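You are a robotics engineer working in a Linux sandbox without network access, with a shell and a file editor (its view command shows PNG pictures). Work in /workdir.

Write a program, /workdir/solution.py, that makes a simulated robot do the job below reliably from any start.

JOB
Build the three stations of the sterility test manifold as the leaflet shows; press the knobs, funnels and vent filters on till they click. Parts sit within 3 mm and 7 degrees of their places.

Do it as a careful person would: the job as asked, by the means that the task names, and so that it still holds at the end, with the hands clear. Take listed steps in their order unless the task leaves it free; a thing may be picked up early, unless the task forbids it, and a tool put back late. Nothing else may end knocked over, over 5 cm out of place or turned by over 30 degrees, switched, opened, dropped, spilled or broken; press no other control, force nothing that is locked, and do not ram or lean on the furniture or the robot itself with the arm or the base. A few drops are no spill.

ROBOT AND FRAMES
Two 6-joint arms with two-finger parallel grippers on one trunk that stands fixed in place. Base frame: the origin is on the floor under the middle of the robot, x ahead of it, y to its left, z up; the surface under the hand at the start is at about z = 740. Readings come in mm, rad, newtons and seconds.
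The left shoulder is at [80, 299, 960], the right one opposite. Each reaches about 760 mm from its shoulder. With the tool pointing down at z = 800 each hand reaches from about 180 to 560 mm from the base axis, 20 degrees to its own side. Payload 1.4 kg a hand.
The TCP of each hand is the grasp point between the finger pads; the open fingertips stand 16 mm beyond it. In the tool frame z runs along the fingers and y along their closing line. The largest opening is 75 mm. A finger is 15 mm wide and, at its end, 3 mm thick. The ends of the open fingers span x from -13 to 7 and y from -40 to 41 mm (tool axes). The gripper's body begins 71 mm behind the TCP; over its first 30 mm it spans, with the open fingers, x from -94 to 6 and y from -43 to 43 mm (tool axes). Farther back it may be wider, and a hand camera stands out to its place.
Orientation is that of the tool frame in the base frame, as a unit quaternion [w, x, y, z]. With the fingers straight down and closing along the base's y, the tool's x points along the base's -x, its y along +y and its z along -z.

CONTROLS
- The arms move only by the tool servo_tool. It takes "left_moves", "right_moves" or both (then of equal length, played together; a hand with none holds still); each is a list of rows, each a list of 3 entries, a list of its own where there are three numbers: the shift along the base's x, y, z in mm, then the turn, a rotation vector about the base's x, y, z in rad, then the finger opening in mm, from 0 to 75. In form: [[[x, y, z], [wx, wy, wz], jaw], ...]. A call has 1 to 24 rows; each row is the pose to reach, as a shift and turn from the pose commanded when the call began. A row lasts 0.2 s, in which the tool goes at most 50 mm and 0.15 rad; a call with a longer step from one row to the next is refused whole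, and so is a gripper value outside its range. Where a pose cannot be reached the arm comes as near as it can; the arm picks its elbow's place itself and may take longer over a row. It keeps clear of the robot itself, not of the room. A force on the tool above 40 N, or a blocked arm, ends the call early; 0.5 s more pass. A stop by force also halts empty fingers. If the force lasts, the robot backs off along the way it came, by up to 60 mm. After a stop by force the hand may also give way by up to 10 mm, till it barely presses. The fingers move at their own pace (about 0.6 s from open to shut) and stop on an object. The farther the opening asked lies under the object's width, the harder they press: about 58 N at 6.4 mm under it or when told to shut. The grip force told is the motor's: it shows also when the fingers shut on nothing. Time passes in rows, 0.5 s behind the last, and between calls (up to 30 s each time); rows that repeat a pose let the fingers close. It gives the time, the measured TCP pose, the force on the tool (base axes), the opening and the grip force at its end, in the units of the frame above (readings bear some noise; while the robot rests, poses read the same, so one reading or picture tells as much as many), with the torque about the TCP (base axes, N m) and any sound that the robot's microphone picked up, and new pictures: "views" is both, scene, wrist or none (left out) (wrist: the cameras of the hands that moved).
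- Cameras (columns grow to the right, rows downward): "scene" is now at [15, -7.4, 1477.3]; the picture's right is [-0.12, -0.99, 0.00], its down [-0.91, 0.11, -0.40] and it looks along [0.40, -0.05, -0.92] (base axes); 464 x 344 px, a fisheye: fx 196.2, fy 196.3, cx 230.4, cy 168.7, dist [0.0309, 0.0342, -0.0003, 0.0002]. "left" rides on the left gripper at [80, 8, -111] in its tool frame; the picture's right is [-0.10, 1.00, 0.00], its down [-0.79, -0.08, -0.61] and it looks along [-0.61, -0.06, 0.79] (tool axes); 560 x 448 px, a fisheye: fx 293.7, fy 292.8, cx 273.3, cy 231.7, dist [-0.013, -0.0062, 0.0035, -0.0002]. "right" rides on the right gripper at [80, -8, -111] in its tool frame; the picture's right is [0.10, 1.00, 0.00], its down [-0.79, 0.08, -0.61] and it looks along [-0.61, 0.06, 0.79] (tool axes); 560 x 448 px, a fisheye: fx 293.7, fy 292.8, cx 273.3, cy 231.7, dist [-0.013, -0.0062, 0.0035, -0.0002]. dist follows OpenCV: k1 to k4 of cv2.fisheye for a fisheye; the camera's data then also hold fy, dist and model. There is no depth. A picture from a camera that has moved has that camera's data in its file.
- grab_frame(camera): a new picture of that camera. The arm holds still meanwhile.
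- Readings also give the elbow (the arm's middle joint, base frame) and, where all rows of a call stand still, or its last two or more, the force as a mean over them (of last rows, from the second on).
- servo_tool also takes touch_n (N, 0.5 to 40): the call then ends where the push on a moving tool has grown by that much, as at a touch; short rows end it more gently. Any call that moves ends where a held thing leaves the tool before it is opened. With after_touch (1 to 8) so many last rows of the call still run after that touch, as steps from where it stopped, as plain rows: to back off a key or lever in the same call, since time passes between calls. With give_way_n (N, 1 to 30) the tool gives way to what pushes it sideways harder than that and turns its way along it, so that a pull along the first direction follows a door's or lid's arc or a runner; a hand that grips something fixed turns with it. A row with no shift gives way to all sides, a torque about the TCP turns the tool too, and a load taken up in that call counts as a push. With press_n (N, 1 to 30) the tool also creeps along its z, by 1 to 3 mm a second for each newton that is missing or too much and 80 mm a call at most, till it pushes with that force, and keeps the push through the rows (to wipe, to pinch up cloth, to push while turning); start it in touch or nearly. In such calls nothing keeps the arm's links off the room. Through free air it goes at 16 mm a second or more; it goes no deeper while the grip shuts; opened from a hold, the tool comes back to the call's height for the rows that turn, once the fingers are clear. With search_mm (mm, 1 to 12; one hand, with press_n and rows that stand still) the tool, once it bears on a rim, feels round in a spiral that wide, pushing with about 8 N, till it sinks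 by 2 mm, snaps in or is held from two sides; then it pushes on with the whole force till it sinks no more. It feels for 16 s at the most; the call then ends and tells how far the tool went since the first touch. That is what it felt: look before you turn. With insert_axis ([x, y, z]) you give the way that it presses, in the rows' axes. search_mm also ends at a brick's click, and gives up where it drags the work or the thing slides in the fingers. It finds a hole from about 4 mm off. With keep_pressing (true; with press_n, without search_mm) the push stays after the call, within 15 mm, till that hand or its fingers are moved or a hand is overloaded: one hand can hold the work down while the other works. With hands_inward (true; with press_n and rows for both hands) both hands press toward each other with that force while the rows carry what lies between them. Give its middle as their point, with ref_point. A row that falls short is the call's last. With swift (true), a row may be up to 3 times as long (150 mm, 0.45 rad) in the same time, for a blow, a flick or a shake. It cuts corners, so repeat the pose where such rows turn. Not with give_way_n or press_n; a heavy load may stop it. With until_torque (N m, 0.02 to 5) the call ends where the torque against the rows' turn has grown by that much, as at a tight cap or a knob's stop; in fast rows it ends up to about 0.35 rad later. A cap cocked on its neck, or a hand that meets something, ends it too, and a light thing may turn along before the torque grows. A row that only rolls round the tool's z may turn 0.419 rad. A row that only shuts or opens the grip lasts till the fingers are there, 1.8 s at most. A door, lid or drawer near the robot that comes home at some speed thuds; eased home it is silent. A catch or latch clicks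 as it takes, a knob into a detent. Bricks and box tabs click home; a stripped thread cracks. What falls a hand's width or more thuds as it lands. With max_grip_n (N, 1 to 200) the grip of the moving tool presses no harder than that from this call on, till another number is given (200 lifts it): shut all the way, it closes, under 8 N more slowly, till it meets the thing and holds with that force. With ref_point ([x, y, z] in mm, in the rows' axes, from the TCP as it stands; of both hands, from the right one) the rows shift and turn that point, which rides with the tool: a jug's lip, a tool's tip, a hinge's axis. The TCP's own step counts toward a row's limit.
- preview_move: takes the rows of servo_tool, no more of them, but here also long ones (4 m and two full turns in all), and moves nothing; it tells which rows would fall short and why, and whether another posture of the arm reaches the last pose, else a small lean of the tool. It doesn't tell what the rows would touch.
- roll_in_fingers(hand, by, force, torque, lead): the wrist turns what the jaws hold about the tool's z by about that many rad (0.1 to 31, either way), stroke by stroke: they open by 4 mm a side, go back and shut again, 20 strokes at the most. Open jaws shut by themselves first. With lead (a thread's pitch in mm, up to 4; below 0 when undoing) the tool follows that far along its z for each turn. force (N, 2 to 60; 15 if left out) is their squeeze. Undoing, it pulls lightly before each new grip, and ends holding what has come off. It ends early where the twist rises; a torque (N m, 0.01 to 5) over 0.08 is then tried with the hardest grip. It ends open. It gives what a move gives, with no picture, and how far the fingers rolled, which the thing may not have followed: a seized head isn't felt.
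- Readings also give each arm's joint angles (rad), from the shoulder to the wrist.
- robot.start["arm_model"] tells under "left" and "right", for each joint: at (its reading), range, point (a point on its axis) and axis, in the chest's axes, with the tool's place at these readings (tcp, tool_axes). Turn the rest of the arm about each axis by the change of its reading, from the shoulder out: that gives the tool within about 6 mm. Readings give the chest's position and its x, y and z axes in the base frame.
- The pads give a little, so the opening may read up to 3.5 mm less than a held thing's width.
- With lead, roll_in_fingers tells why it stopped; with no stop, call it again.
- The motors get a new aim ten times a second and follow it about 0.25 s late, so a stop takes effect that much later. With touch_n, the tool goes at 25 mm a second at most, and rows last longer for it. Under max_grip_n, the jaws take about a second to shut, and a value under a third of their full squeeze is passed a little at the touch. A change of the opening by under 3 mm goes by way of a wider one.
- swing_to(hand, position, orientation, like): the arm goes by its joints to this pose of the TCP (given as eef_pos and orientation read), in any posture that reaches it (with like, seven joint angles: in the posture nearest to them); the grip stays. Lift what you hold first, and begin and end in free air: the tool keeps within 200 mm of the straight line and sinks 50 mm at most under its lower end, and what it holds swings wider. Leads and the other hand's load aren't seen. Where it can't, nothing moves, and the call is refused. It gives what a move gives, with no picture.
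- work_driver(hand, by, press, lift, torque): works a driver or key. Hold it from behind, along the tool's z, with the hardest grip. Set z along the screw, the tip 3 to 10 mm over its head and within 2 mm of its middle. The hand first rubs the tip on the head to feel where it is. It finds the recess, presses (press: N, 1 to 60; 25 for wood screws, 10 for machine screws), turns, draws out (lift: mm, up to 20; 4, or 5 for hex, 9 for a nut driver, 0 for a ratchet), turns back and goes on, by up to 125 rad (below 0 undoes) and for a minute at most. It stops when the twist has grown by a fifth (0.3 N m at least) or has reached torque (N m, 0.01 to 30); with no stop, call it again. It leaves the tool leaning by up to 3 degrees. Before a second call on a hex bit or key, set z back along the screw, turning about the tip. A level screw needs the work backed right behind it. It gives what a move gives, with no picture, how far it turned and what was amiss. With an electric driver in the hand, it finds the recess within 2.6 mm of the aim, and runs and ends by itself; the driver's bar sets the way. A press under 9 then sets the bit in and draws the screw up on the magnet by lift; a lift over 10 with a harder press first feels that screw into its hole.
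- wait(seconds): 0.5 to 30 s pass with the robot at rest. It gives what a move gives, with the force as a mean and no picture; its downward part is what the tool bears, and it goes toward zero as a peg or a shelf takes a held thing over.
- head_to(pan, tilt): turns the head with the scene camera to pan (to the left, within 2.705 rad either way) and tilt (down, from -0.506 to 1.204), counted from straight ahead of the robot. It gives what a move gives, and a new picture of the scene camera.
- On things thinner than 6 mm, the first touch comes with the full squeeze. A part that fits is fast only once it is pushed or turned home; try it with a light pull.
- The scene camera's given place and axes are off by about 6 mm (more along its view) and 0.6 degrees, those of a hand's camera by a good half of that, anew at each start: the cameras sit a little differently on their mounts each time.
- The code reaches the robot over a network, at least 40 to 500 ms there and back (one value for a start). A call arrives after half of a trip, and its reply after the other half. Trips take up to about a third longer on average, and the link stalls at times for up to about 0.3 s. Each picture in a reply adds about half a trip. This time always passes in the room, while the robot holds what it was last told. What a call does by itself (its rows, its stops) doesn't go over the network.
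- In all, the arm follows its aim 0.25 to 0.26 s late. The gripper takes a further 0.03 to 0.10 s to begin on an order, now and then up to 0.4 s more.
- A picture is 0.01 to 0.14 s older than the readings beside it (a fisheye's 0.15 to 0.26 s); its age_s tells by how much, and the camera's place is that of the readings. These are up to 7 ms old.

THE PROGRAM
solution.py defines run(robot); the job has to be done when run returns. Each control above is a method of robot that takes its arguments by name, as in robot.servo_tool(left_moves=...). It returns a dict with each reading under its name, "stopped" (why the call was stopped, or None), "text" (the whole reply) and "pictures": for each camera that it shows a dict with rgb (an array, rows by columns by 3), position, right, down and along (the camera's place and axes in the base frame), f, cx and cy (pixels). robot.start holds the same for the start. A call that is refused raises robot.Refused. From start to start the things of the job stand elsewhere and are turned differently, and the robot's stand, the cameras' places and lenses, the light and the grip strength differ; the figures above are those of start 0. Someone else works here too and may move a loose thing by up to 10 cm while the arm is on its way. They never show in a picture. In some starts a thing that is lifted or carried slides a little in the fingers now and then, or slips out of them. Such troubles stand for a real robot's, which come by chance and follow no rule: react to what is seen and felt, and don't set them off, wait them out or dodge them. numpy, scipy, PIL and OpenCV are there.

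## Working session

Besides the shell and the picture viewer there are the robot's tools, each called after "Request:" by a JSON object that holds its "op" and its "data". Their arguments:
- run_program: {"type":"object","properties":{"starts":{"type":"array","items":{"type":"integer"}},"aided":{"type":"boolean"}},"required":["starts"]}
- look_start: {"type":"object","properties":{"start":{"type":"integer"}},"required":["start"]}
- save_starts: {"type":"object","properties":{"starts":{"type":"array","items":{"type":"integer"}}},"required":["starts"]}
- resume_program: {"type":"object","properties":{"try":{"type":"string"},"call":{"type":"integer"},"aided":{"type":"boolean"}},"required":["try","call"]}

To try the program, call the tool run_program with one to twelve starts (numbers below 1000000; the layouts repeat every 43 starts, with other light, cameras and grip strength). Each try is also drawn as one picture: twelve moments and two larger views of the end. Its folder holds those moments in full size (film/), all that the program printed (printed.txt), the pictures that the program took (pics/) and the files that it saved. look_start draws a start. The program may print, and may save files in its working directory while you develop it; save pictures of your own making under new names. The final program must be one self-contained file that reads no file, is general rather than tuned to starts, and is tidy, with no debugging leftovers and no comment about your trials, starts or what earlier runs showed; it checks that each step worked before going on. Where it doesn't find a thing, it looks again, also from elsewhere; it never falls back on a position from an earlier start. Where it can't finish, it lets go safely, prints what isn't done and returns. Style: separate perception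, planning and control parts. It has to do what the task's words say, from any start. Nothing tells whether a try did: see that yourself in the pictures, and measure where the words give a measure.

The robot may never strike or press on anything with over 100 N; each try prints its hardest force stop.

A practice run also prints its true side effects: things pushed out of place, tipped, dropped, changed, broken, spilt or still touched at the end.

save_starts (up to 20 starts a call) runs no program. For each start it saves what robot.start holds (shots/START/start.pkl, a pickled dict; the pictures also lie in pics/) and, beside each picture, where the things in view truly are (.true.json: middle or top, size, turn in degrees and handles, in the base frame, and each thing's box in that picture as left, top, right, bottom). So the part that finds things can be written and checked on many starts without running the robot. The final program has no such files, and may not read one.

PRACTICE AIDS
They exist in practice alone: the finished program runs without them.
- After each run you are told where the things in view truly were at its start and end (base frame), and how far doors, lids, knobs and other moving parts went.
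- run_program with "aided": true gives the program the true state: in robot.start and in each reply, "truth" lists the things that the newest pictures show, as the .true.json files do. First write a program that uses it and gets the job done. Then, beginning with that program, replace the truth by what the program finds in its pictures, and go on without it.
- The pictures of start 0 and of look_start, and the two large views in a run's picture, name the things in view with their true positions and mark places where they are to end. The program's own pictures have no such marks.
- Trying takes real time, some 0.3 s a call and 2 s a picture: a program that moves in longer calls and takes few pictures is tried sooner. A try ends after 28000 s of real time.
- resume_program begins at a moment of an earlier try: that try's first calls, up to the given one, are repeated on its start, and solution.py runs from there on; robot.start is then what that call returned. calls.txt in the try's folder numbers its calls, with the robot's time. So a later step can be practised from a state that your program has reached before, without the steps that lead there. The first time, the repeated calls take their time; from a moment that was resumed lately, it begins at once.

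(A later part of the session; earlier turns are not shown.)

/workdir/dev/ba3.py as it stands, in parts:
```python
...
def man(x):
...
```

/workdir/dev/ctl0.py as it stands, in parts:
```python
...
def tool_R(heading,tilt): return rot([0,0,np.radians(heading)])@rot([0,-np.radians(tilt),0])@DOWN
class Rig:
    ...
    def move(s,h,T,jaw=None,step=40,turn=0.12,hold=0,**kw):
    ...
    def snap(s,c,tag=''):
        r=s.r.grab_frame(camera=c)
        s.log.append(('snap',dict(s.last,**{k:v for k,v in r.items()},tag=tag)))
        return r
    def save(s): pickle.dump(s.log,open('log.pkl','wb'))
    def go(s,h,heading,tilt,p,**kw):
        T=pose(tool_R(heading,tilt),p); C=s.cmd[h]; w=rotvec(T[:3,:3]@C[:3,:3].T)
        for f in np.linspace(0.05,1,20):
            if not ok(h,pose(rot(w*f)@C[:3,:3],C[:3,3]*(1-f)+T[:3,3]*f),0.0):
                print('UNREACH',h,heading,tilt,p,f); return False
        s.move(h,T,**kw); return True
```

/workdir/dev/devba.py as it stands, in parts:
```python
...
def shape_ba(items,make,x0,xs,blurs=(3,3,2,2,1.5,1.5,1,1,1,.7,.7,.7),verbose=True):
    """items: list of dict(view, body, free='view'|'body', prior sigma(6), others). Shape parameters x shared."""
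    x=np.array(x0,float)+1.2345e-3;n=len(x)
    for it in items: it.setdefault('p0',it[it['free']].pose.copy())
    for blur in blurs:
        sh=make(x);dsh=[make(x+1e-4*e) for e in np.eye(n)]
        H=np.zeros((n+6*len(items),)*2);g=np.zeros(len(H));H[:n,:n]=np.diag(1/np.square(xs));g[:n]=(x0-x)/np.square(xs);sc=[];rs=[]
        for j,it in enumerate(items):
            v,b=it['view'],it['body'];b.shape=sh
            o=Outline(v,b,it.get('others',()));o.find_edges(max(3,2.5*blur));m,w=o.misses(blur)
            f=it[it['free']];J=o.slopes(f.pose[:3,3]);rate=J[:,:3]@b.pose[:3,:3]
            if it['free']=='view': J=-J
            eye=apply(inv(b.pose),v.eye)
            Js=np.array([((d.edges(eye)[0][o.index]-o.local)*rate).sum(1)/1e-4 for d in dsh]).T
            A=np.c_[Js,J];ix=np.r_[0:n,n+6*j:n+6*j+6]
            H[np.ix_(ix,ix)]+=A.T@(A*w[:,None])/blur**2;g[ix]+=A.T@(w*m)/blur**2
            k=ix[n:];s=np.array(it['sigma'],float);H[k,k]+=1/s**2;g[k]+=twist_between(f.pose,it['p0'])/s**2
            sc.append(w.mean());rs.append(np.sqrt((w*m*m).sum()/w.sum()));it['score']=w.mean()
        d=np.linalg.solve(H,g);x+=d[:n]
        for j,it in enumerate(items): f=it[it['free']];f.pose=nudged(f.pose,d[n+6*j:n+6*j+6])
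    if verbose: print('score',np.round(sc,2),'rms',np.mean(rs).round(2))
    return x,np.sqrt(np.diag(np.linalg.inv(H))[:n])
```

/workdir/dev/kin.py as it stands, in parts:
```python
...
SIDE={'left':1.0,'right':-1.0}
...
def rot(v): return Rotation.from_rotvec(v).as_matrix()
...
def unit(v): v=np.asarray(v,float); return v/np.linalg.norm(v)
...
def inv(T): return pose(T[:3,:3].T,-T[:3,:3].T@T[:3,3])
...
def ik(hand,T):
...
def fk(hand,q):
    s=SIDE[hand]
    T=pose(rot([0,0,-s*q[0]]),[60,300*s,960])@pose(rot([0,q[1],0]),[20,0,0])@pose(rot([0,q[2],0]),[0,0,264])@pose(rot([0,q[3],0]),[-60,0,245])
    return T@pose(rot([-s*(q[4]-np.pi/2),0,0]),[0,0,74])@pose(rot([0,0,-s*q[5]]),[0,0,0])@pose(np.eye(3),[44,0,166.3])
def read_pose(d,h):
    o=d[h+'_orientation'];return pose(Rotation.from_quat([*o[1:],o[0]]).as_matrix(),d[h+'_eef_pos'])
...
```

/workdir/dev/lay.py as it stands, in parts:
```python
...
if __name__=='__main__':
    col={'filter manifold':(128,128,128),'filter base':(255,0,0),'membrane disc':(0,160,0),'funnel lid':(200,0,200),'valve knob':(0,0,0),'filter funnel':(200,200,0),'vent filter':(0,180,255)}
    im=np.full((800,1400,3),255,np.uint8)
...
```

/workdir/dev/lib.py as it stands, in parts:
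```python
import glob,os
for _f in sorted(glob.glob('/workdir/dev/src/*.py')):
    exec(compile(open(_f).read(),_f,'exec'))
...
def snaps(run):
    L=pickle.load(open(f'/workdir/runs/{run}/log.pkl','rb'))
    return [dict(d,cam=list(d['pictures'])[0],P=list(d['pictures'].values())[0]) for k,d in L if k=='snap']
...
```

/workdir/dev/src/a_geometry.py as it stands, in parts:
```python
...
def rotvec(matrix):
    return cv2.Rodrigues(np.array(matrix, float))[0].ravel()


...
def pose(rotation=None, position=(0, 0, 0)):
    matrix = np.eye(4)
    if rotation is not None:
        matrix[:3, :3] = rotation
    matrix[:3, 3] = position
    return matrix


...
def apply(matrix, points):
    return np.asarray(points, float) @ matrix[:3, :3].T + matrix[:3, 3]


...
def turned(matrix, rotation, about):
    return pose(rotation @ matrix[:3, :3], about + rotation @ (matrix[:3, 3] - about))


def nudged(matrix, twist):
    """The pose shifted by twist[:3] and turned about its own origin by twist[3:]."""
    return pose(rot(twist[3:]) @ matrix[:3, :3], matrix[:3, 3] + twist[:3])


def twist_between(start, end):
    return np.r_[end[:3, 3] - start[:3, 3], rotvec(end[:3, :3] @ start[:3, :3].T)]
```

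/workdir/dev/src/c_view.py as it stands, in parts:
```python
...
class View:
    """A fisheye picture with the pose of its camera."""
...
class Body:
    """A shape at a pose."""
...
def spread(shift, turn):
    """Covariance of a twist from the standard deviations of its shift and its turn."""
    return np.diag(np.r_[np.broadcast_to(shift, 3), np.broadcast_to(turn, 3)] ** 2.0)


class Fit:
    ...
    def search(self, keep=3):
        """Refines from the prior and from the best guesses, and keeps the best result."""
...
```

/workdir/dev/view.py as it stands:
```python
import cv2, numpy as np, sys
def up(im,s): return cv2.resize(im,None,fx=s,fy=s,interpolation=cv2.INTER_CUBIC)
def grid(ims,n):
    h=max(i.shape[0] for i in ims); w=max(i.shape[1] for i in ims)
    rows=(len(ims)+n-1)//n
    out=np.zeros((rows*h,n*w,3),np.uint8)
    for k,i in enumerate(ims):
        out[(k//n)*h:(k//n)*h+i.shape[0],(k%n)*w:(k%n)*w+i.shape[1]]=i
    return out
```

```bash
cd /workdir/dev; sed -i 's/+1.2345e-3;/+np.random.default_rng(1).uniform(.002,.009,len(x0));/' devba.py; python3 ba3.py | tail -2
cat > ../solution.py <<'E'
import sys,os; sys.path.insert(0,'/workdir/dev')
from ctl0 import *
def run(robot):
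    g=Rig(robot); t0=time.time(); print('wall',t0)
    m=[t for t in robot.start['truth'] if t['name']=='filter manifold'][0]
    c=np.array(m['centre']); rng=np.random.default_rng(int(c[0]))
    try:
        if c[0]==510:
            for hd,tl in ((0,0),(0,30),(60,0),(-60,20),(-100,0)):
                for y in (420,150):
                    for z in (760,800,850,900):
                        C=g.cmd['left'];R=tool_R(hd,tl);w=list(rotvec(R@C[:3,:3].T))
                        r=robot.preview_move(left_moves=[[list(np.array([x,y,z])-C[:3,3]),w,75] for x in [400]+list(range(300,80,-10))])
                        print('PV',hd,tl,y,z,r['text'][:260].replace('\n',' '))
        for h in SIDE:
            n=0;home=g.cmd[h].copy()
            o='left' if h=='right' else 'right'
            g.go(o,0,10,[330,400*SIDE[o],960])
            az=np.degrees(np.arctan2(c[1]-300*SIDE[h],c[0]-60))
            while n<11:
                hd=az+rng.uniform(-75,75);tl=rng.uniform(0,45);back=rng.uniform(0,70) if n%2==0 else rng.uniform(80,250)
                p=c+[-back*np.cos(np.radians(hd)),-back*np.sin(np.radians(hd)),rng.uniform(100,190)]
                T=pose(tool_R(hd,tl),p)
                if (T@[90,0,-120,1])[0]<170 or p[1]*SIDE[h]<-100: continue
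                if n==10: hd,tl,p=az,30,c+[0,0,75]
                if g.go(h,hd,tl,p,hold=1,jaw=[75,0,24,55,39,75,10,65,75,75,75][n]): g.snap(h,'rand');n+=1
                elif n==10: break
            T=g.cmd[h].copy()
            for d in ([0,3,0],[0,6,0],[0,3,0],[0,0,0],[0,0,-5],[0,0,-10],[0,0,-5]):
                T2=T.copy();T2[:3,3]+=rot([0,0,np.radians(az)])@d
                g.move(h,T2,hold=1);g.snap(h,'step')
        print('wall',time.time())
    finally: g.save()
E
```

```text
score [0.48 0.5  0.52 0.57 0.54 0.44 0.56 0.57 0.43 0.37 0.53 0.53 0.59 0.58 0.56 0.52 0.56 0.58 0.43 0.52 0.45 0.53 0.51 0.52 0.53] rms 0.39
{'s': 85.59, 'yl': 11.04, 'ys': -47.2, 'zl': 52.0, 'zs': 44.93, 'zb': 27.91, 'yf': 43.0, 'yb': -65.6, 'rl': 15.0, 'rs': 11.56, 'hl': 8.32, 'hs': 5.93, 'cl': 1.59, 'cs': 0.12, 'hx': 125.0, 'bev': 1.53}
```

Request:
{"op": "run_program", "data": {"starts": [2,4,7,16], "aided": true}}

```text
start 2: the program ran to its end; ended at 91 s after 114 calls; force stops 0; side effects: none; picture: runs/006_start2/film.png
truly, at the start (base frame, mm): filter manifold middle [510.0, 9.0, 766.0], turned -84.0 degrees; filter base middle [358.0, 254.0, 764.0], turned -87.0 degrees; membrane disc middle [420.0, 443.0, 747.0], turned -131.0 degrees; funnel lid middle [552.0, -273.0, 758.0], turned 121.0 degrees; filter base middle [651.0, 287.0, 758.0], turned -37.0 degrees; membrane disc middle [288.0, 298.0, 747.0], turned 167.0 degrees; funnel lid middle [652.0, -475.0, 752.0], turned -151.0 degrees; filter base middle [511.0, 208.0, 765.0], turned 80.0 degrees; membrane disc middle [338.0, 94.0, 747.0], turned -7.0 degrees; funnel lid middle [404.0, -329.0, 758.0], turned 105.0 degrees; valve knob middle [692.0, 396.0, 755.0], turned 55.0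 degrees; filter funnel middle [342.0, -13.0, 774.0], turned 127.0 degrees; vent filter middle [300.0, -290.0, 752.0], turned -141.0 degrees; valve knob middle [358.0, 327.0, 761.0], turned -47.0 degrees; filter funnel middle [640.0, -337.0, 774.0], turned -85.0 degrees; vent filter middle [509.0, -173.0, 758.0], turned -48.0 degrees
truly, at the end (base frame, mm): filter manifold middle [510.0, 9.0, 766.0], turned -84.0 degrees; filter base middle [358.0, 254.0, 764.0], turned -87.0 degrees; membrane disc middle [420.0, 443.0, 747.0], turned -131.0 degrees; funnel lid middle [552.0, -273.0, 758.0], turned 121.0 degrees; filter base middle [651.0, 287.0, 758.0], turned -37.0 degrees; membrane disc middle [288.0, 298.0, 747.0], turned 167.0 degrees; funnel lid middle [652.0, -475.0, 752.0], turned -151.0 degrees; filter base middle [511.0, 208.0, 765.0], turned 80.0 degrees; membrane disc middle [338.0, 94.0, 747.0], turned -7.0 degrees; funnel lid middle [404.0, -329.0, 758.0], turned 105.0 degrees; filter funnel middle [342.0, -13.0, 774.0], turned 127.0 degrees; vent filter middle [300.0, -290.0, 752.0], turned -141.0 degrees; valve knob middle [358.0, 327.0, 761.0], turned -47.0 degrees; filter funnel middle [640.0, -337.0, 774.0], turned -85.0 degrees; vent filter middle [509.0, -173.0, 758.0], turned -48.0 degrees; valve knob middle [293.0, 355.0, 755.0], turned 151.0 degrees
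486.4  -3.7 876.5] err [-2.9 -2.9 -0.8] [ 0.1  0.6 -0.1] F [-2.1, -3.0, -0.4] w 75.1 None
right t 54.7 cmd [ 408.6 -150.5  932.6] err [-1.4  1.6 -1.5] [ 0.3  0.1 -0.2] F [-2.8, -0.8, -1.0] w 0.0 None
UNREACH right 70.555983706591 6.093590324986742 [499.47756277 -20.80697233 905.71487329] 0.7
UNREACH right -39.266519401768804 11.64201102725417 [493.02678977  22.87585679 898.89517584] 0.7
UNREACH right 1.6328300121784594 12.508952788923576 [448.69177518   7.25234913 950.59576606] 0.9
UNREACH right 81.37444067157669 8.457787886603008 [505.4466853  -21.01681974 887.49679402] 0.7999999999999999
right t 58.1 cmd [444.   13.  953.3] err [ 1.  -1.9  1.4] [ 0.3 -0.1 -0.1] F [-2.0, -2.2, -0.5] w 24.1 None
UNREACH right 100.248096107666 4.703811859587612 [ 535.07387471 -129.68666186  904.84234777] 0.9
right t 61.8 cmd [ 486.8 -115.3  894.4] err [-1.8  0.8  1.3] [-0.  -0.1 -0.1] F [-4.2, -1.9, 0.3] w 55.1 None
right t 65.2 cmd [464.1   4.1 934.7] err [ 1.2 -0.3  0.8] [ 0.2 -0.4  0.2] F [0.0, -1.1, -0.9] w 38.9 None
right t 67.2 cmd [335.6 -29.8 887.2] err [ 0.1 -0.6 -1.8] [-0.2 -0.2 -0.4] F [2.7, 1.8, 0.0] w 75.1 None
UNREACH right 75.47757432916606 13.289363085250558 [506.64256227  -3.96131818 883.39828118] 0.85
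right t 69.3 cmd [490.5   6.3 933.4] err [-2.7 -1.   1.6] [0.1 0.1 0.1] F [-1.9, -2.4, -0.6] w 10.1 None
right t 71.5 cmd [309.3 -15.2 939.5] err [ 2.2 -3.  -1. ] [-0.1 -0.3 -0. ] F [2.4, 2.7, 0.3] w 65.0 None
right t 74.1 cmd [496.5   7.  916.5] err [-2.3  1.5  2.9] [0.4 0.2 0. ] F [-1.0, -1.0, 0.4] w 75.1 None
right t 77.7 cmd [ 489.8 -191.   940.4] err [-0.4 -0.1  1. ] [-0.3 -0.  -0.1] F [-2.7, -0.4, -1.6] w 75.1 None
right t 80.5 cmd [510.   9. 841.] err [-1.6 -0.7  1.8] [-0.1  0.3  0.5] F [-3.2, -1.8, 0.0] w 75.1 None
right t 81.9 cmd [508.3  11.5 841. ] err [-0.3  0.1  2.5] [0.1 0.  0.1] F [5.8, 2.9, -0.3] w 75.1 None
right t 83.3 cmd [506.6  13.9 841. ] err [-0.1 -0.2  2.2] [0.1 0.2 0. ] F [-0.4, -1.7, 0.4] w 75.1 None
right t 84.7 cmd [508.3  11.5 841. ] err [-0.7  1.2  2.1] [ 0.2  0.1 -0.1] F [-0.9, -0.6, 0.8] w 75.1 None
right t 86.0 cmd [510.   9. 841.] err [-1.3  1.8  1.9] [ 0.2  0.1 -0.2] F [-2.5, 0.2, 0.6] w 75.1 None
right t 87.5 cmd [510.   9. 836.] err [-0.3  2.4  4.4] [ 0.2 -0.  -0.2] F [-0.8, 0.4, 0.2] w 75.1 None
right t 88.9 cmd [510.   9. 831.] err [-0.4  2.5  3.7] [ 0.2 -0.  -0.2] F [0.1, 0.0, 1.0] w 75.1 None
right t 90.2 cmd [510.   9. 836.] err [-1.5  1.5 -1.7] [-0.   0.3 -0.1] F [-2.0, 0.0, -0.1] w 75.1 None
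wall 1797978773.1196704

start 4: the program ran to its end; ended at 90 s after 74 calls; force stops 0; side effects: none; picture: runs/006_start4/film.png
truly, at the start (base frame, mm): filter manifold middle [401.0, -41.0, 766.0], turned -94.0 degrees; filter base middle [503.0, 449.0, 758.0], turned -80.0 degrees; membrane disc middle [335.0, 199.0, 753.0], turned -92.0 degrees; funnel lid middle [369.0, -526.0, 752.0], turned -152.0 degrees; filter base middle [515.0, 274.0, 764.0], turned -73.0 degrees; membrane disc middle [430.0, 399.0, 747.0], turned -160.0 degrees; funnel lid middle [275.0, -111.0, 752.0], turned -168.0 degrees; filter base middle [256.0, 141.0, 758.0], turned -88.0 degrees; membrane disc middle [241.0, 265.0, 747.0], turned 162.0 degrees; funnel lid middle [530.0, -311.0, 758.0], turned -90.0 degrees; valve knob middle [620.0, 204.0, 752.0], turned 86.0 degrees; filter funnel middle [244.0, -230.0, 774.0], turned 64.0 degrees; vent filter middle [388.0, -282.0, 758.0], turned -114.0 degrees; valve knob middle [286.0, 9.0, 755.0], turned -11.0 degrees; filter funnel middle [263.0, -317.0, 777.0], turned 163.0 degrees; vent filter middle [387.0, -200.0, 751.0], turned 100.0 degrees
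truly, at the end (base frame, mm): filter manifold middle [401.0, -41.0, 766.0], turned -94.0 degrees; filter base middle [503.0, 449.0, 758.0], turned -80.0 degrees; membrane disc middle [335.0, 199.0, 753.0], turned -92.0 degrees; funnel lid middle [369.0, -526.0, 752.0], turned -152.0 degrees; filter base middle [515.0, 274.0, 764.0], turned -73.0 degrees; membrane disc middle [430.0, 399.0, 747.0], turned -160.0 degrees; funnel lid middle [275.0, -111.0, 752.0], turned -168.0 degrees; filter base middle [256.0, 141.0, 758.0], turned -88.0 degrees; membrane disc middle [241.0, 265.0, 747.0], turned 162.0 degrees; funnel lid middle [530.0, -311.0, 758.0], turned -90.0 degrees; valve knob middle [620.0, 204.0, 752.0], turned 86.0 degrees; filter funnel middle [244.0, -230.0, 774.0], turned 64.0 degrees; vent filter middle [388.0, -282.0, 758.0], turned -114.0 degrees; valve knob middle [286.0, 9.0, 755.0], turned -11.0 degrees; filter funnel middle [263.0, -317.0, 777.0], turned 163.0 degrees; vent filter middle [387.0, -200.0, 751.0], turned 100.0 degrees
.8 -0.3 -2.7] [ 0.2  0.  -0.2] F [-0.9, 0.8, -0.7] w 75.0 None
left t 37.2 cmd [401. -41. 841.] err [ 0.3  0.5 -2.7] [ 0.2  0.  -0.3] F [-0.4, 0.1, -0.3] w 75.0 None
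left t 38.4 cmd [401. -41. 836.] err [ 1.4 -1.   1.4] [-0.1 -0.2 -0.3] F [0.5, 0.4, 2.5] w 75.0 None
left t 39.6 cmd [401. -41. 831.] err [ 0.8 -0.6  2.6] [-0.1 -0.2 -0.3] F [0.6, 0.2, 1.7] w 75.0 None
left t 40.8 cmd [401. -41. 836.] err [-0.1  0.8 -2.8] [ 0.2  0.  -0.3] F [0.2, 0.9, -0.2] w 75.0 None
left t 43.9 cmd [330. 400. 960.] err [ 0.3 -3.1 -0.8] [-0.1 -0.2  0.2] F [2.7, -0.7, -0.7] w 75.0 None
right t 46.7 cmd [398.6 -40.  913.3] err [1.  2.2 2.7] [ 0.1 -0.4  0.2] F [-3.0, -3.3, -1.3] w 75.0 None
right t 48.6 cmd [264.9  56.6 918.4] err [-0.2  0.5 -1.5] [-0.4  0.1  0.1] F [4.4, 6.1, 0.1] w 0.0 None
right t 52.5 cmd [398.8 -44.2 924.2] err [-0.7  0.7 -0.5] [-0.2  0.1 -0.1] F [1.9, 1.5, -0.4] w 24.0 None
right t 54.9 cmd [ 410.9 -287.1  867.8] err [-0.5 -0.1  2.6] [ 0.4 -0.3 -0.1] F [-1.7, -0.2, -1.0] w 55.0 None
right t 59.4 cmd [378.4 -29.  874. ] err [-0.7 -2.3  1. ] [0.3 0.1 0.3] F [-1.2, -2.9, -0.5] w 39.0 None
right t 64.3 cmd [ 443.8 -222.3  868.7] err [-0.4  1.   0.1] [ 0.2 -0.4  0. ] F [-3.0, 0.5, -0.4] w 75.0 None
right t 68.5 cmd [396.5 -41.2 941.3] err [ 1.1 -0.1  0.6] [ 0.3 -0.3  0.4] F [-2.3, -2.0, -1.1] w 9.9 None
right t 72.3 cmd [ 425.7 -255.8  924. ] err [ 0.8 -0.7 -1.7] [-0.  -0.   0.1] F [0.4, 0.6, -0.6] w 65.0 None
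right t 77.2 cmd [391.5 -34.7 887.2] err [-1.4 -1.9  2. ] [0.2 0.1 0.1] F [-0.5, -2.4, -1.1] w 75.0 None
right t 80.3 cmd [ 315.6 -102.   908.7] err [-0.7  0.8 -0.5] [-0.2 -0.4 -0.1] F [0.7, 1.8, -0.7] w 75.0 None
right t 82.1 cmd [401. -41. 841.] err [-2.4 -0.1  2.2] [-0.2 -0.  -0.1] F [-2.2, -0.9, 0.0] w 75.0 None
right t 83.2 cmd [399.2 -38.6 841. ] err [-1.3 -0.8  1.1] [-0.2  0.1  0.1] F [-0.2, 0.1, -0.5] w 75.0 None
right t 84.3 cmd [397.4 -36.2 841. ] err [-1.2 -0.9  0.6] [-0.2  0.2  0.3] F [-0.5, -1.2, 0.2] w 75.0 None
right t 85.4 cmd [399.2 -38.6 841. ] err [-1.6 -0.2  0.8] [-0.3  0.2  0. ] F [-1.5, -1.0, 0.1] w 75.0 None
right t 86.6 cmd [401. -41. 841.] err [-1.2 -0.6  0.3] [-0.3  0.2  0. ] F [-1.5, -1.3, -0.1] w 75.0 None
right t 87.8 cmd [401. -41. 836.] err [0.4 0.1 3.2] [-0.2 -0.2  0. ] F [-0.8, 0.0, 0.1] w 75.0 None
right t 88.9 cmd [401. -41. 831.] err [1.  0.7 3. ] [-0.1 -0.4  0. ] F [0.3, -0.1, 1.8] w 75.0 None
right t 90.0 cmd [401. -41. 836.] err [-0.1 -0.3 -2. ] [-0.3 -0.1  0. ] F [1.0, 1.1, -0.3] w 75.0 None
wall 1797978756.464352

start 7: the program ran to its end; ended at 76 s after 74 calls; force stops 0; side effects: none; picture: runs/006_start7/film.png
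truly, at the start (base frame, mm): filter manifold middle [459.0, -87.0, 766.0], turned 36.0 degrees; filter base middle [700.0, 311.0, 758.0], turned 75.0 degrees; membrane disc middle [361.0, 372.0, 747.0], turned -148.0 degrees; funnel lid middle [478.0, -256.0, 758.0], turned -8.0 degrees; filter base middle [524.0, 257.0, 764.0], turned -112.0 degrees; membrane disc middle [481.0, 139.0, 753.0], turned 16.0 degrees; funnel lid middle [505.0, -409.0, 758.0], turned -77.0 degrees; filter base middle [620.0, 91.0, 765.0], turned 13.0 degrees; membrane disc middle [379.0, 266.0, 752.0], turned 25.0 degrees; funnel lid middle [494.0, -552.0, 752.0], turned 137.0 degrees; valve knob middle [659.0, 221.0, 755.0], turned -29.0 degrees; filter funnel middle [355.0, -452.0, 777.0], turned 74.0 degrees; vent filter middle [691.0, -494.0, 752.0], turned 42.0 degrees; valve knob middle [344.0, 93.0, 755.0], turned -168.0 degrees; filter funnel middle [646.0, -275.0, 778.0], turned 178.0 degrees; vent filter middle [612.0, -604.0, 752.0], turned 77.0 degrees
truly, at the end (base frame, mm): filter manifold middle [459.0, -87.0, 766.0], turned 36.0 degrees; filter base middle [700.0, 311.0, 758.0], turned 75.0 degrees; membrane disc middle [361.0, 372.0, 747.0], turned -148.0 degrees; funnel lid middle [478.0, -256.0, 758.0], turned -8.0 degrees; filter base middle [524.0, 257.0, 764.0], turned -112.0 degrees; membrane disc middle [481.0, 139.0, 753.0], turned 16.0 degrees; funnel lid middle [505.0, -409.0, 758.0], turned -77.0 degrees; filter base middle [620.0, 91.0, 765.0], turned 13.0 degrees; membrane disc middle [379.0, 266.0, 752.0], turned 25.0 degrees; funnel lid middle [494.0, -552.0, 752.0], turned 137.0 degrees; filter funnel middle [355.0, -452.0, 777.0], turned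 74.0 degrees; vent filter middle [691.0, -494.0, 752.0], turned 42.0 degrees; valve knob middle [344.0, 93.0, 755.0], turned -168.0 degrees; filter funnel middle [646.0, -275.0, 778.0], turned 178.0 degrees; valve knob middle [348.0, 170.0, 755.0], turned -173.0 degrees; filter funnel middle [595.0, -465.0, 780.0], turned -90.0 degrees
err [-0.3 -1.6  3.3] [-0.  -0.1  0.1] F [0.2, -0.4, 0.3] w 75.0 None
left t 33.9 cmd [459. -87. 841.] err [ 0.3 -0.6  2.8] [-0.  -0.1  0.1] F [4.1, -3.4, 0.5] w 75.0 None
left t 35.0 cmd [459. -87. 836.] err [ 0.7 -0.3  4.3] [-0.1 -0.2  0.1] F [0.3, 0.4, 1.0] w 75.0 None
left t 36.0 cmd [459. -87. 831.] err [ 0.5 -0.1  5.4] [-0.1 -0.2  0.1] F [1.3, -0.1, 0.6] w 75.0 None
left t 37.1 cmd [459. -87. 836.] err [-0.5  0.3  0.3] [0.1 0.1 0.1] F [-0.7, 0.4, -0.1] w 75.0 None
left t 40.3 cmd [330. 400. 960.] err [-0.6  0.6  1.6] [ 0.3 -0.2  0. ] F [-2.1, -1.7, -1.6] w 75.0 None
right t 43.9 cmd [ 459.  -130.2  889.5] err [ 0.3 -1.1  1. ] [-0.3 -0.3 -0.3] F [-2.8, -0.8, -0.5] w 75.0 None
right t 47.4 cmd [ 340.7 -102.3  950.6] err [-0.4 -2.1 -2.5] [0.1 0.4 0.1] F [-0.2, -1.1, -4.2] w 0.0 None
right t 49.6 cmd [447.7 -79.1 887.1] err [ 0.6 -2.3  1.1] [0.5 0.2 0.1] F [-1.7, -2.2, -1.6] w 24.0 None
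right t 53.3 cmd [ 358.4 -229.5  895.3] err [-0.7 -0.2 -0.3] [-0.1  0.  -0.1] F [-2.2, 0.5, -1.0] w 55.1 None
right t 55.3 cmd [458.9 -87.1 870.1] err [-0.5 -1.3  1.7] [0.4 0.  0.2] F [-4.0, -2.7, -1.0] w 38.9 None
right t 58.4 cmd [ 494.5 -293.1  871.3] err [ 0.9  1.8 -1.8] [-0.1  0.1 -0.2] F [1.4, 0.1, -0.2] w 75.0 None
right t 60.1 cmd [ 472.3 -148.3  909.4] err [4.1 1.  3.8] [-0.1 -0.8  0.2] F [2.5, 0.7, 0.8] w 9.4 None
right t 62.2 cmd [ 395.8 -245.4  906.5] err [ 1.9  1.5 -0.4] [0.1 0.2 0.2] F [5.3, 0.0, 1.2] w 65.3 None
right t 63.8 cmd [ 454.4 -125.8  937. ] err [-3.  -1.1  0.8] [-0.4  0.4 -0.3] F [-2.1, 0.2, 0.5] w 75.0 None
right t 66.3 cmd [ 302.6 -202.5  910.8] err [1.6 0.5 1.4] [ 0.  -0.   0.3] F [2.0, -1.0, 0.2] w 75.0 None
right t 68.3 cmd [459. -87. 841.] err [-0.9 -0.3  2.6] [-0.   0.2  0.3] F [-1.5, -1.2, -0.2] w 75.0 None
right t 69.4 cmd [457.6 -84.4 841. ] err [-0.5  0.3  2.2] [-0.   0.2  0.3] F [-0.8, -2.1, 0.3] w 75.0 None
right t 70.4 cmd [456.2 -81.7 841. ] err [-0.1  0.1  2.4] [0.1 0.2 0.1] F [2.1, 0.1, 0.6] w 75.0 None
right t 71.5 cmd [457.6 -84.4 841. ] err [-0.8  1.   2.2] [ 0.1  0.3 -0. ] F [-0.5, -0.1, 0.6] w 75.0 None
right t 72.6 cmd [459. -87. 841.] err [-0.1  1.4  2.1] [ 0.1  0.  -0.1] F [0.0, 0.8, 0.4] w 75.0 None
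right t 73.6 cmd [459. -87. 836.] err [0.1 1.5 4.1] [ 0.1 -0.1 -0.2] F [0.7, 0.5, 1.3] w 75.0 None
right t 74.7 cmd [459. -87. 831.] err [0.1 1.6 3.4] [ 0.1 -0.1 -0.2] F [-0.1, 0.0, 0.9] w 75.0 None
right t 75.7 cmd [459. -87. 836.] err [-1.1  1.  -1.5] [-0.   0.3 -0.2] F [-1.4, -0.6, -0.6] w 75.0 None
wall 1797978748.3541553

start 16: the program ran to its end; ended at 75 s after 74 calls; force stops 0; side effects: none; picture: runs/006_start16/film.png
truly, at the start (base frame, mm): filter manifold middle [406.0, -50.0, 766.0], turned -13.0 degrees; filter base middle [357.0, 357.0, 764.0], turned -162.0 degrees; membrane disc middle [478.0, 456.0, 747.0], turned 150.0 degrees; funnel lid middle [324.0, -407.0, 756.0], turned -49.0 degrees; filter base middle [363.0, 251.0, 764.0], turned -163.0 degrees; membrane disc middle [358.0, 441.0, 747.0], turned -62.0 degrees; funnel lid middle [420.0, -502.0, 752.0], turned 36.0 degrees; filter base middle [613.0, 229.0, 757.0], turned -18.0 degrees; membrane disc middle [650.0, 390.0, 747.0], turned -81.0 degrees; funnel lid middle [319.0, -288.0, 756.0], turned -63.0 degrees; valve knob middle [375.0, 78.0, 752.0], turned -180.0 degrees; filter funnel middle [545.0, -195.0, 780.0], turned -90.0 degrees; vent filter middle [395.0, -341.0, 758.0], turned 11.0 degrees; valve knob middle [283.0, 183.0, 755.0], turned 7.0 degrees; filter funnel middle [631.0, -348.0, 774.0], turned -36.0 degrees; vent filter middle [369.0, -203.0, 757.0], turned 8.0 degrees
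truly, at the end (base frame, mm): filter manifold middle [459.0, -16.0, 766.0], turned -14.0 degrees; filter base middle [357.0, 357.0, 764.0], turned -162.0 degrees; membrane disc middle [478.0, 456.0, 747.0], turned 150.0 degrees; funnel lid middle [324.0, -407.0, 756.0], turned -49.0 degrees; filter base middle [363.0, 251.0, 764.0], turned -163.0 degrees; membrane disc middle [358.0, 441.0, 747.0], turned -62.0 degrees; funnel lid middle [420.0, -502.0, 752.0], turned 36.0 degrees; filter base middle [613.0, 229.0, 757.0], turned -18.0 degrees; membrane disc middle [650.0, 390.0, 747.0], turned -81.0 degrees; funnel lid middle [319.0, -288.0, 756.0], turned -63.0 degrees; valve knob middle [375.0, 78.0, 752.0], turned -180.0 degrees; filter funnel middle [545.0, -195.0, 780.0], turned -90.0 degrees; vent filter middle [395.0, -341.0, 758.0], turned 11.0 degrees; valve knob middle [283.0, 183.0, 755.0], turned 7.0 degrees; filter funnel middle [631.0, -348.0, 774.0], turned -36.0 degrees; vent filter middle [369.0, -203.0, 757.0], turned 8.0 degrees
 [-0.4 -0.3 -0.1] F [-1.2, 0.9, -1.1] w 74.7 None
left t 30.1 cmd [406. -50. 841.] err [ 1.8 -0.3  0.9] [-0.4 -0.1 -0.2] F [-0.4, -0.1, 0.5] w 74.7 None
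left t 31.3 cmd [406. -50. 836.] err [ 2.3 -0.6  4.3] [-0.5 -0.2 -0.2] F [0.1, -0.2, -0.1] w 74.7 None
left t 32.5 cmd [406. -50. 831.] err [0.9 0.3 3.4] [-0.3 -0.1 -0.2] F [0.4, 0.5, 1.2] w 74.7 None
left t 33.7 cmd [406. -50. 836.] err [ 0.   0.8 -1.9] [-0.1  0.  -0.1] F [-3.6, 5.5, 0.1] w 74.7 None
left t 37.0 cmd [330. 400. 960.] err [-0.3  1.   0.5] [ 0.1 -0.1  0. ] F [-3.3, -1.7, -2.5] w 74.7 None
right t 39.6 cmd [382.2 -87.3 881.4] err [-0.5 -0.5 -0.1] [ 0.1 -0.6 -0.2] F [-2.2, -1.5, -0.1] w 75.1 None
right t 41.8 cmd [ 399.6 -147.7  913.4] err [ 0.4  1.1 -1.6] [-0.1 -0.2 -0.5] F [2.9, 0.7, -0.1] w 0.0 None
right t 45.2 cmd [392.2 -51.5 916.6] err [-0.3 -1.2  1.1] [ 0.1 -0.2  0.2] F [-0.3, -0.5, 0.4] w 24.1 None
right t 47.7 cmd [284.   40.5 930.2] err [-0.1 -1.7  0.9] [-0.4 -0.2 -0.1] F [-0.2, -1.5, -0.6] w 55.1 None
right t 50.8 cmd [389.7 -57.2 890.4] err [ 0.2  1.6 -0.6] [-0.3  0.  -0.2] F [1.9, 1.3, 0.0] w 38.9 None
right t 54.0 cmd [ 422.4 -206.6  944. ] err [-2.1  1.1 -0.6] [ 0.1 -0.3 -0.1] F [-0.5, 0.7, -0.2] w 75.1 None
right t 57.4 cmd [386.2 -56.5 901.6] err [ 0.3 -0.4  1. ] [ 0.1 -0.   0.2] F [-1.3, -0.6, -0.5] w 10.4 None
right t 60.1 cmd [ 344.9 -194.1  911.6] err [-1.6  0.3 -3. ] [-0.1  0.2 -0.3] F [-0.6, 0.0, -1.1] w 65.1 None
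right t 62.7 cmd [362.6 -63.2 904.5] err [-0.8 -1.  -0.3] [ 0.2 -0.1  0.1] F [-0.9, -2.1, 0.6] w 75.1 None
right t 64.5 cmd [ 320.6 -125.8  911.4] err [-0.2  0.7 -1.8] [-0.4 -0.  -0.1] F [0.7, 2.1, -0.1] w 75.1 None
right t 66.4 cmd [406. -50. 841.] err [-1.8 -1.5 -1.6] [-0.2  0.2  0.2] F [-2.5, -2.4, 0.6] w 75.1 None
right t 67.6 cmd [404.2 -47.6 841. ] err [-0.6 -0.4 -0.2] [0.1 0.  0.4] F [-1.4, -0.6, -0.6] w 75.1 None
right t 68.8 cmd [402.5 -45.1 841. ] err [-0.5 -0.7 -0.3] [-0.  -0.   0.2] F [-0.8, -1.0, -0.4] w 75.1 None
right t 70.1 cmd [404.2 -47.6 841. ] err [-1.4  0.5 -0.4] [0.  0.  0.1] F [-1.5, -0.1, -0.2] w 75.1 None
right t 71.3 cmd [406. -50. 841.] err [-1.5  1.  -0.2] [-0.1 -0.1  0.1] F [-0.3, -0.8, -1.1] w 75.1 None
right t 72.5 cmd [406. -50. 836.] err [-0.4  1.1  2.8] [ 0.1 -0.2 -0. ] F [-0.5, 0.5, 0.9] w 75.1 None
right t 73.8 cmd [406. -50. 831.] err [-0.3  1.6  1.8] [-0.1 -0.1  0.1] F [0.8, 0.2, 2.3] w 75.1 None
right t 75.0 cmd [406. -50. 836.] err [-2.  -0.7 -4. ] [-0.3  0.4  0. ] F [-0.5, 1.1, -0.7] w 75.1 None
wall 1797978745.3894732
```

```bash
cd /workdir; grep wall runs/*/printed.txt
```

```text
runs/006_start16/printed.txt:wall 1797978640.2043672
runs/006_start16/printed.txt:wall 1797978745.3894732
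runs/006_start2/printed.txt:wall 1797978637.5700884
runs/006_start2/printed.txt:wall 1797978773.1196704
runs/006_start4/printed.txt:wall 1797978638.1394129
runs/006_start4/printed.txt:wall 1797978756.464352
runs/006_start7/printed.txt:wall 1797978638.3651564
runs/006_start7/printed.txt:wall 1797978748.3541553
```

```bash
cd /workdir/dev; grep PV ../runs/006_start2/printed.txt | head -2;  grep PV ../runs/006_start2/printed.txt | python3 -c "
import sys,re
for l in sys.stdin:
    m=re.search(r'row (\d+): ([^;]*); short by ([\d.]+)',l)
    print(l.split()[1:5], (320-10*int(m[1])+float(m[3]),m[2][-12:]) if m else l[20:60],end=' | ')
"
cat > ba4.py <<'E'
from ba3 import *
x0=np.array([85.6,11.04,-47.2,52,45,27.9,43,-65.6,15,11.56,8.32,5.93,1.59,0.12,125.,1.53])
B=Body(man(x0),M);items=[];out=[]
for run in ['005_start0','006_start2','006_start4','006_start7','006_start16']:
    for i,s in enumerate(snaps(run)):
        m=[t for t in s['truth'] if t['name']=='filter manifold']
        if s['cam']=='scene' or not m: continue
        B=Body(B.shape,pose(rot([0,0,m[0]['yaw']*DEG]),[*m[0]['centre'][:2],740]))
        v=View(s['P']);f=Fit(v,spread(9,2.2*DEG),[v],[B]).search()
        if f.score>.36 and f.count>300: items.append(dict(run=run,i=i,s=s,view=v,body=B,free='view',sigma=[20,20,20,.1,.1,.1],cov=f.covariance))
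        else: print('fail',run,i,round(f.score,2),f.count,m[0]['centre'])
xs=np.full(len(x0),1.);xs[[3,6,14]]=.01
x,sd=shape_ba(items,man,x0,xs,(1,1,.7,.7,.7,.7,.5,.5,.5,.5,.5),False)
print(dict(zip(names,x.round(2).tolist())))
pickle.dump([dict(run=it['run'],i=it['i'],hand=it['s']['cam'],tag=it['s']['tag'],cam=it['view'].pose,man=it['body'].pose,cov=it['cov'],given=View(it['s']['P']).pose,tool=kin.read_pose(it['s'],it['s']['cam']),score=it['score'],t=it['s']['t']) for it in items],open('ba4.pkl','wb'))
E
python3 ba4.py
```

```text
PV 0 0 420 760 left hand would fall short: row 16, 17, 18, 19, 20, 21, 22, 23 (row 16: the arm would meet the robot's body; short by 11.0 mm and 0.0 rad; no clear posture reaches the last pose from here)
PV 0 0 420 800 left hand would fall short: row 16, 17, 18, 19, 20, 21, 22, 23 (row 16: the arm would meet the robot's body; short by 12.0 mm and 0.0 rad; no clear posture reaches the last pose from here)
['0', '0', '420', '760'] (171.0, "robot's body") | ['0', '0', '420', '800'] (172.0, "robot's body") | ['0', '0', '420', '850'] (172.0, "robot's body") | ['0', '0', '420', '900'] (106.0, "robot's body") | ['0', '0', '150', '760'] (172.0, "robot's body") | ['0', '0', '150', '800'] (171.0, "robot's body") | ['0', '0', '150', '850'] (171.0, "robot's body") | ['0', '0', '150', '900']  row is in reach
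 | ['0', '30', '420', '760'] (314.0, "robot's body") | ['0', '30', '420', '800'] (314.0, "robot's body") | ['0', '30', '420', '850'] (175.0, "robot's body") | ['0', '30', '420', '900'] (135.0, "robot's body") | ['0', '30', '150', '760'] (314.0, "robot's body") | ['0', '30', '150', '800'] (315.0, "robot's body") | ['0', '30', '150', '850'] (176.0, "robot's body") | ['0', '30', '150', '900'] y row is in reach
 | ['60', '0', '420', '760'] (198.0, "robot's body") | ['60', '0', '420', '800'] (200.0, "robot's body") | ['60', '0', '420', '850'] (200.0, "robot's body") | ['60', '0', '420', '900'] (150.0, "robot's body") | ['60', '0', '150', '760'] (221.0, "robot's body") | ['60', '0', '150', '800'] (221.0, "robot's body") | ['60', '0', '150', '850'] (206.0, "robot's body") | ['60', '0', '150', '900'] (124.0, "robot's body") | ['-60', '20', '420', '760'] (232.0, "robot's body") | ['-60', '20', '420', '800'] (232.0, "robot's body") | ['-60', '20', '420', '850'] (207.0, "robot's body") | ['-60', '20', '420', '900'] (155.0, 'he shoulder)') | ['-60', '20', '150', '760'] (234.0, "robot's body") | ['-60', '20', '150', '800'] (232.0, "robot's body") | ['-60', '20', '150', '850'] (207.0, "robot's body") | ['-60', '20', '150', '900'] (181.0, "robot's body") | ['-100', '0', '420', '760'] (301.0, 'he shoulder)') | ['-100', '0', '420', '800'] (301.0, 'he shoulder)') | ['-100', '0', '420', '850'] (301.0, 'he shoulder)') | ['-100', '0', '420', '900'] (301.0, 'he shoulder)') | ['-100', '0', '150', '760'] (242.0, "robot's body") | ['-100', '0', '150', '800'] (242.0, "robot's body") | ['-100', '0', '150', '850'] (212.0, "robot's body") | ['-100', '0', '150', '900'] ery row is in reach
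 | fail 005_start0 0 0.0 0 [462.0, 12.0, 766.0]
fail 005_start0 1 0.0 0 [462.0, 12.0, 766.0]
fail 005_start0 13 0.56 132 [462.0, 12.0, 766.0]
fail 005_start0 14 0.6 127 [462.0, 12.0, 766.0]
fail 005_start0 16 0.0 0 [462.0, 12.0, 766.0]
fail 005_start0 29 0.61 127 [462.0, 12.0, 766.0]
fail 005_start0 30 0.6 128 [462.0, 12.0, 766.0]
fail 006_start2 19 0.3 1048 [510.0, 9.0, 766.0]
fail 006_start2 23 0.33 978 [510.0, 9.0, 766.0]
fail 006_start2 25 0.34 1032 [510.0, 9.0, 766.0]
{'s': 85.72, 'yl': 10.68, 'ys': -47.69, 'zl': 51.98, 'zs': 45.15, 'zb': 28.07, 'yf': 43.0, 'yb': -65.54, 'rl': 15.01, 'rs': 11.56, 'hl': 8.22, 'hs': 5.94, 'cl': 1.6, 'cs': 0.15, 'hx': 125.01, 'bev': 1.4}
```

```bash
cd /workdir/dev; cat > arm1.py <<'E'
from lib import *
import kin
from scipy.optimize import least_squares
D=pickle.load(open('ba4.pkl','rb'))
def frames(h,q):
    s=SIDE[h];T=pose(None,[60,300*s,960]);out=[]
    for off,ax,a in (((0,0,0),(0,0,-s),q[0]),((20,0,0),(0,1,0),q[1]),((0,0,264),(0,1,0),q[2]),((-60,0,245),(0,1,0),q[3]),((0,0,74),(-s,0,0),q[4]-np.pi/2),((0,0,0),(0,0,-s),q[5])):
        T=T@pose(rot(np.array(ax)*a),off);out.append((T,T[:3,:3]@ax))
    return out
def torques(h,q):
    F=frames(h,q);tau=np.zeros(6)
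    for k,m,c in ((1,1.3,(0,0,132)),(2,0.9,(-50,0,125)),(3,0.45,(0,0,55)),(4,0.4,(0,0,10)),(5,0.7,(0,0,80))):
        p=apply(F[k][0],c)
        for j in range(k+1): tau[j]+=F[j][1]@np.cross(p-F[j][0][:3,3],[0,0,-9.81e-3*m])
    return tau
def mount(h):
    s=SIDE[h];z=unit([-.609,-.06*s,.791]);x=unit([-.098*s,.995,0]);x=unit(x-z*(x@z))
    return pose(np.c_[x,np.cross(z,x),z],[80.4,8.2*s,-111.1])
if __name__=='__main__':
  for run in sorted({d['run'] for d in D}):
    for h in SIDE:
        E=[d for d in D if d['run']==run and d['hand']==h]
        for k,d in enumerate(E):
            d['tool2']=d['given']@inv(inv(E[0]['tool'])@E[0]['given'])
            d['q']=kin.ik(h,d['tool']);d['tau']=torques(h,d['q']);d['W']=np.linalg.inv(np.linalg.cholesky(d['cov']*2+spread(.5,.15*DEG)))
        M=np.array([twist_between(mount(h),inv(d['tool'])@d['given']) for d in E])*[1,1,1,57.3,57.3,57.3]
        sig=np.r_[[.04]*6,[3]*3,[.006]*3,.003,.003,.02,.03,.01,.005]
        def res(x,raw=False):
            x=x*sig;out=[]
            for d in E:
                q=d['q']+x[:6];q[1:5]+=x[12:16]*d['tau'][1:5]
                C=kin.fk(h,q)@nudged(mount(h),x[6:12]);c=d['man'][:3,3]+[0,0,40]
                O=turned(d['cam'],rot([0,0,x[17]]),c);O[:3,3]=c+(O[:3,3]-c)*(1+x[16])
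                e=twist_between(C,O);out.append(e if raw else d['W']@e)
            return np.array(out) if raw else np.r_[np.ravel(out),x/sig]
        r=least_squares(res,np.zeros(len(sig)),loss='soft_l1');x=r.x*sig;e=res(r.x,True)*[1,1,1,57.3,57.3,57.3]
        print(run,h,len(E),'off',x[:6]/DEG,'he',x[6:9],x[9:12]/DEG,'sag',x[12:16]*1e3,'sc',(x[16]*100).round(2),'\n      res',1.48*np.median(np.abs(e),0),'given mount',M.mean(0),M.std(0))
        if run=='006_start4' and h=='left':
            for d,ee in zip(E,e): print('   ',d['tag'],ee,d['q'],d['tau'][1:])
E
python3 arm1.py
```

```text
005_start0 left 12 off [-1.13  1.67 -1.19  1.71 -0.77 -1.07] he [-1.4   0.05  0.96] [ 0.18 -0.04  0.02] sag [-0.37  0.61  2.52 15.09] sc -0.11 
      res [0.79 1.34 1.26 0.12 0.37 0.16] given mount [-0.18 -0.15  0.04 -0.04 -0.03 -0.  ] [0.3  0.23 0.24 0.04 0.07 0.04]
005_start0 right 14 off [-0.06 -0.55  0.1   0.39  0.34  1.97] he [ 1.47  2.14 -4.17] [-0.18 -0.12 -0.02] sag [ 0.89  0.12  3.27 10.2 ] sc -0.02 
      res [0.73 1.27 0.91 0.13 0.21 0.19] given mount [-0.    0.15 -0.23 -0.01 -0.04  0.05] [0.31 0.28 0.19 0.1  0.07 0.04]
006_start16 left 18 off [-0.9   1.   -1.64  1.49  0.49 -0.72] he [0.56 2.63 1.07] [ 0.94  0.27 -0.04] sag [  0.38   2.15   8.21 -21.56] sc -0.66 
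      res [0.66 1.02 0.93 0.15 0.13 0.16] given mount [-0.11  0.11  0.11 -0.07  0.01  0.  ] [0.51 0.19 0.26 0.06 0.08 0.07]
006_start16 right 18 off [ 0.11 -1.66  1.45 -2.15 -1.23 -1.79] he [ 4.63  2.47 -5.04] [-0.32  0.11 -0.09] sag [ 1.73  0.04  2.89 -0.01] sc -0.9 
      res [0.52 0.92 0.56 0.12 0.13 0.15] given mount [ 0.06  0.26 -0.31 -0.   -0.11  0.06] [0.23 0.24 0.17 0.06 0.04 0.04]
006_start2 left 18 off [ 0.52 -4.45  3.89 -4.03 -1.48 -2.47] he [12.81 -2.92 -7.28] [-0.11 -0.43  0.11] sag [ 3.17 -1.27 -9.35 11.72] sc 0.12 
      res [1.14 1.13 0.88 0.15 0.21 0.1 ] given mount [-0.69 -0.6   0.31  0.02 -0.05  0.02] [0.2  0.38 0.22 0.05 0.04 0.06]
006_start2 right 15 off [-0.09 -3.61  1.75 -2.48 -1.15 -0.57] he [ 1.8   0.74 -0.06] [ 0.33 -0.08 -0.04] sag [ 3.11  2.28 -6.25 12.36] sc -0.41 
      res [0.7  1.47 0.47 0.11 0.18 0.12] given mount [-0.14  0.59 -0.34  0.02 -0.02  0.05] [0.16 0.17 0.15 0.04 0.06 0.06]
006_start4 left 18 off [-0.9   1.82 -2.02  2.06 -0.67 -1.82] he [-1.98  1.51  4.27] [ 0.41 -0.23 -0.01] sag [-1.57  2.19 14.66 12.78] sc -1.2 
      res [1.26 1.11 1.24 0.2  0.25 0.15] given mount [-0.4  -0.37  0.14  0.01 -0.08 -0.04] [0.15 0.28 0.18 0.05 0.05 0.04]
    rand [-4.87 -2.02 -0.8   0.27 -0.97  0.05] [0.79 0.76 0.9  1.22 1.71 0.5 ] [10.86  5.36  0.43 -0.08  0.  ]
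    rand [-1.41  0.51  1.13 -0.02 -0.29  0.04] [ 0.48  0.37  1.67  0.73  0.96 -0.98] [8.38 5.47 0.55 0.31 0.  ]
    rand [-3.64 -0.74  1.27  0.57 -0.79  0.19] [0.79 0.64 1.21 0.92 1.57 0.  ] [10.42  5.61  0.6   0.   -0.  ]
    rand [ 1.63  0.93 -0.32 -0.07 -0.3  -0.01] [0.94 0.29 1.95 0.48 1.81 0.49] [ 7.61  5.28  0.66 -0.13 -0.  ]
    rand [ 4.37 -3.53  2.67  0.45  1.39 -0.09] [0.83 0.7  0.98 1.19 1.78 0.67] [10.56  5.37  0.42 -0.12 -0.  ]
    rand [-1.61 -0.63  0.7   0.22  0.11  0.32] [ 0.37  0.39  1.67  0.83  0.88 -1.2 ] [ 8.34  5.27  0.37  0.36 -0.  ]
    rand [-0.1  -0.66  1.23  0.17  0.26  0.14] [0.8  0.51 1.58 0.52 1.65 0.15] [ 9.61  5.69  0.83 -0.04 -0.  ]
    rand [ 0.6  -1.31  0.9   0.1   0.12  0.21] [ 0.66  0.81  0.94  1.39  1.54 -1.31] [10.81  5.    0.02  0.02 -0.  ]
    rand [ 0.15 -1.09 -1.66 -0.01 -0.22  0.06] [1.   0.44 1.78 0.42 2.17 0.81] [ 8.8   5.41  0.74 -0.29 -0.  ]
    rand [-1.6  -1.8   4.03  0.57 -0.55  0.11] [ 0.66  0.64  1.36  1.1   1.53 -0.88] [9.83 5.01 0.06 0.02 0.  ]
    rand [ 0.36  0.67 -0.3   0.04  0.04  0.03] [ 0.79  0.61  1.64  0.37  1.57 -0.  ] [10.04  5.42  0.81  0.   -0.  ]
    step [-0.92 -0.34 -0.1   0.12  0.02 -0.08] [ 0.78  0.61  1.64  0.37  1.57 -0.  ] [10.05  5.42  0.81  0.    0.  ]
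    step [-0.05 -0.21 -0.86 -0.19  0.06 -0.4 ] [ 0.78  0.61  1.64  0.37  1.57 -0.01] [10.05  5.42  0.81  0.   -0.  ]
    step [ 0.12  0.17 -0.82 -0.13  0.01 -0.28] [ 0.78  0.61  1.64  0.37  1.57 -0.01] [10.05  5.42  0.81  0.    0.  ]
    step [ 0.78  1.23 -0.87 -0.19  0.03 -0.11] [ 0.78  0.62  1.63  0.37  1.57 -0.01] [10.05  5.42  0.81  0.   -0.  ]
    step [ 0.28  0.76  0.22 -0.11 -0.22 -0.08] [ 0.78  0.62  1.64  0.36  1.57 -0.01] [10.07  5.42  0.82  0.   -0.  ]
    step [ 0.99  1.   -0.7  -0.14 -0.03 -0.17] [ 0.78  0.62  1.65  0.35  1.57 -0.01] [10.07  5.39  0.82  0.    0.  ]
    step [ 0.07  0.48 -0.53 -0.04 -0.02 -0.02] [ 0.78  0.62  1.64  0.35  1.57 -0.01] [10.06  5.38  0.81  0.    0.  ]
006_start4 right 18 off [-1.82  3.87 -2.6   4.35 -0.39  0.7 ] he [-3.26  2.1   1.89] [ 0.15 -0.02 -0.03] sag [-3.45 -0.31 14.37 -7.34] sc 1.37 
      res [0.87 1.7  1.15 0.15 0.18 0.23] given mount [-0.06  0.39 -0.14  0.02 -0.01 -0.02] [0.14 0.17 0.18 0.05 0.04 0.05]
006_start7 left 18 off [ 1.24 -1.18  0.97 -2.32  1.87 -3.57] he [-0.19 -0.59  1.19] [-0.04 -0.1   0.06] sag [ 1.27 -0.06 -3.9   6.31] sc -0.11 
      res [1.04 0.84 0.64 0.09 0.09 0.27] given mount [-0.19 -0.84 -0.07 -0.03 -0.06 -0.1 ] [0.23 0.25 0.21 0.05 0.06 0.06]
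006_start7 right 18 off [ 0.23  0.23 -0.45  0.57  1.53  2.78] he [ 1.51  3.44 -1.15] [-0.22  0.04 -0.03] sag [-0.2   0.69  5.89 21.69] sc -0.33 
      res [0.54 0.95 0.23 0.21 0.12 0.2 ] given mount [-0.49  0.41 -0.13 -0.02  0.01 -0.06] [0.24 0.24 0.16 0.05 0.06 0.04]
```

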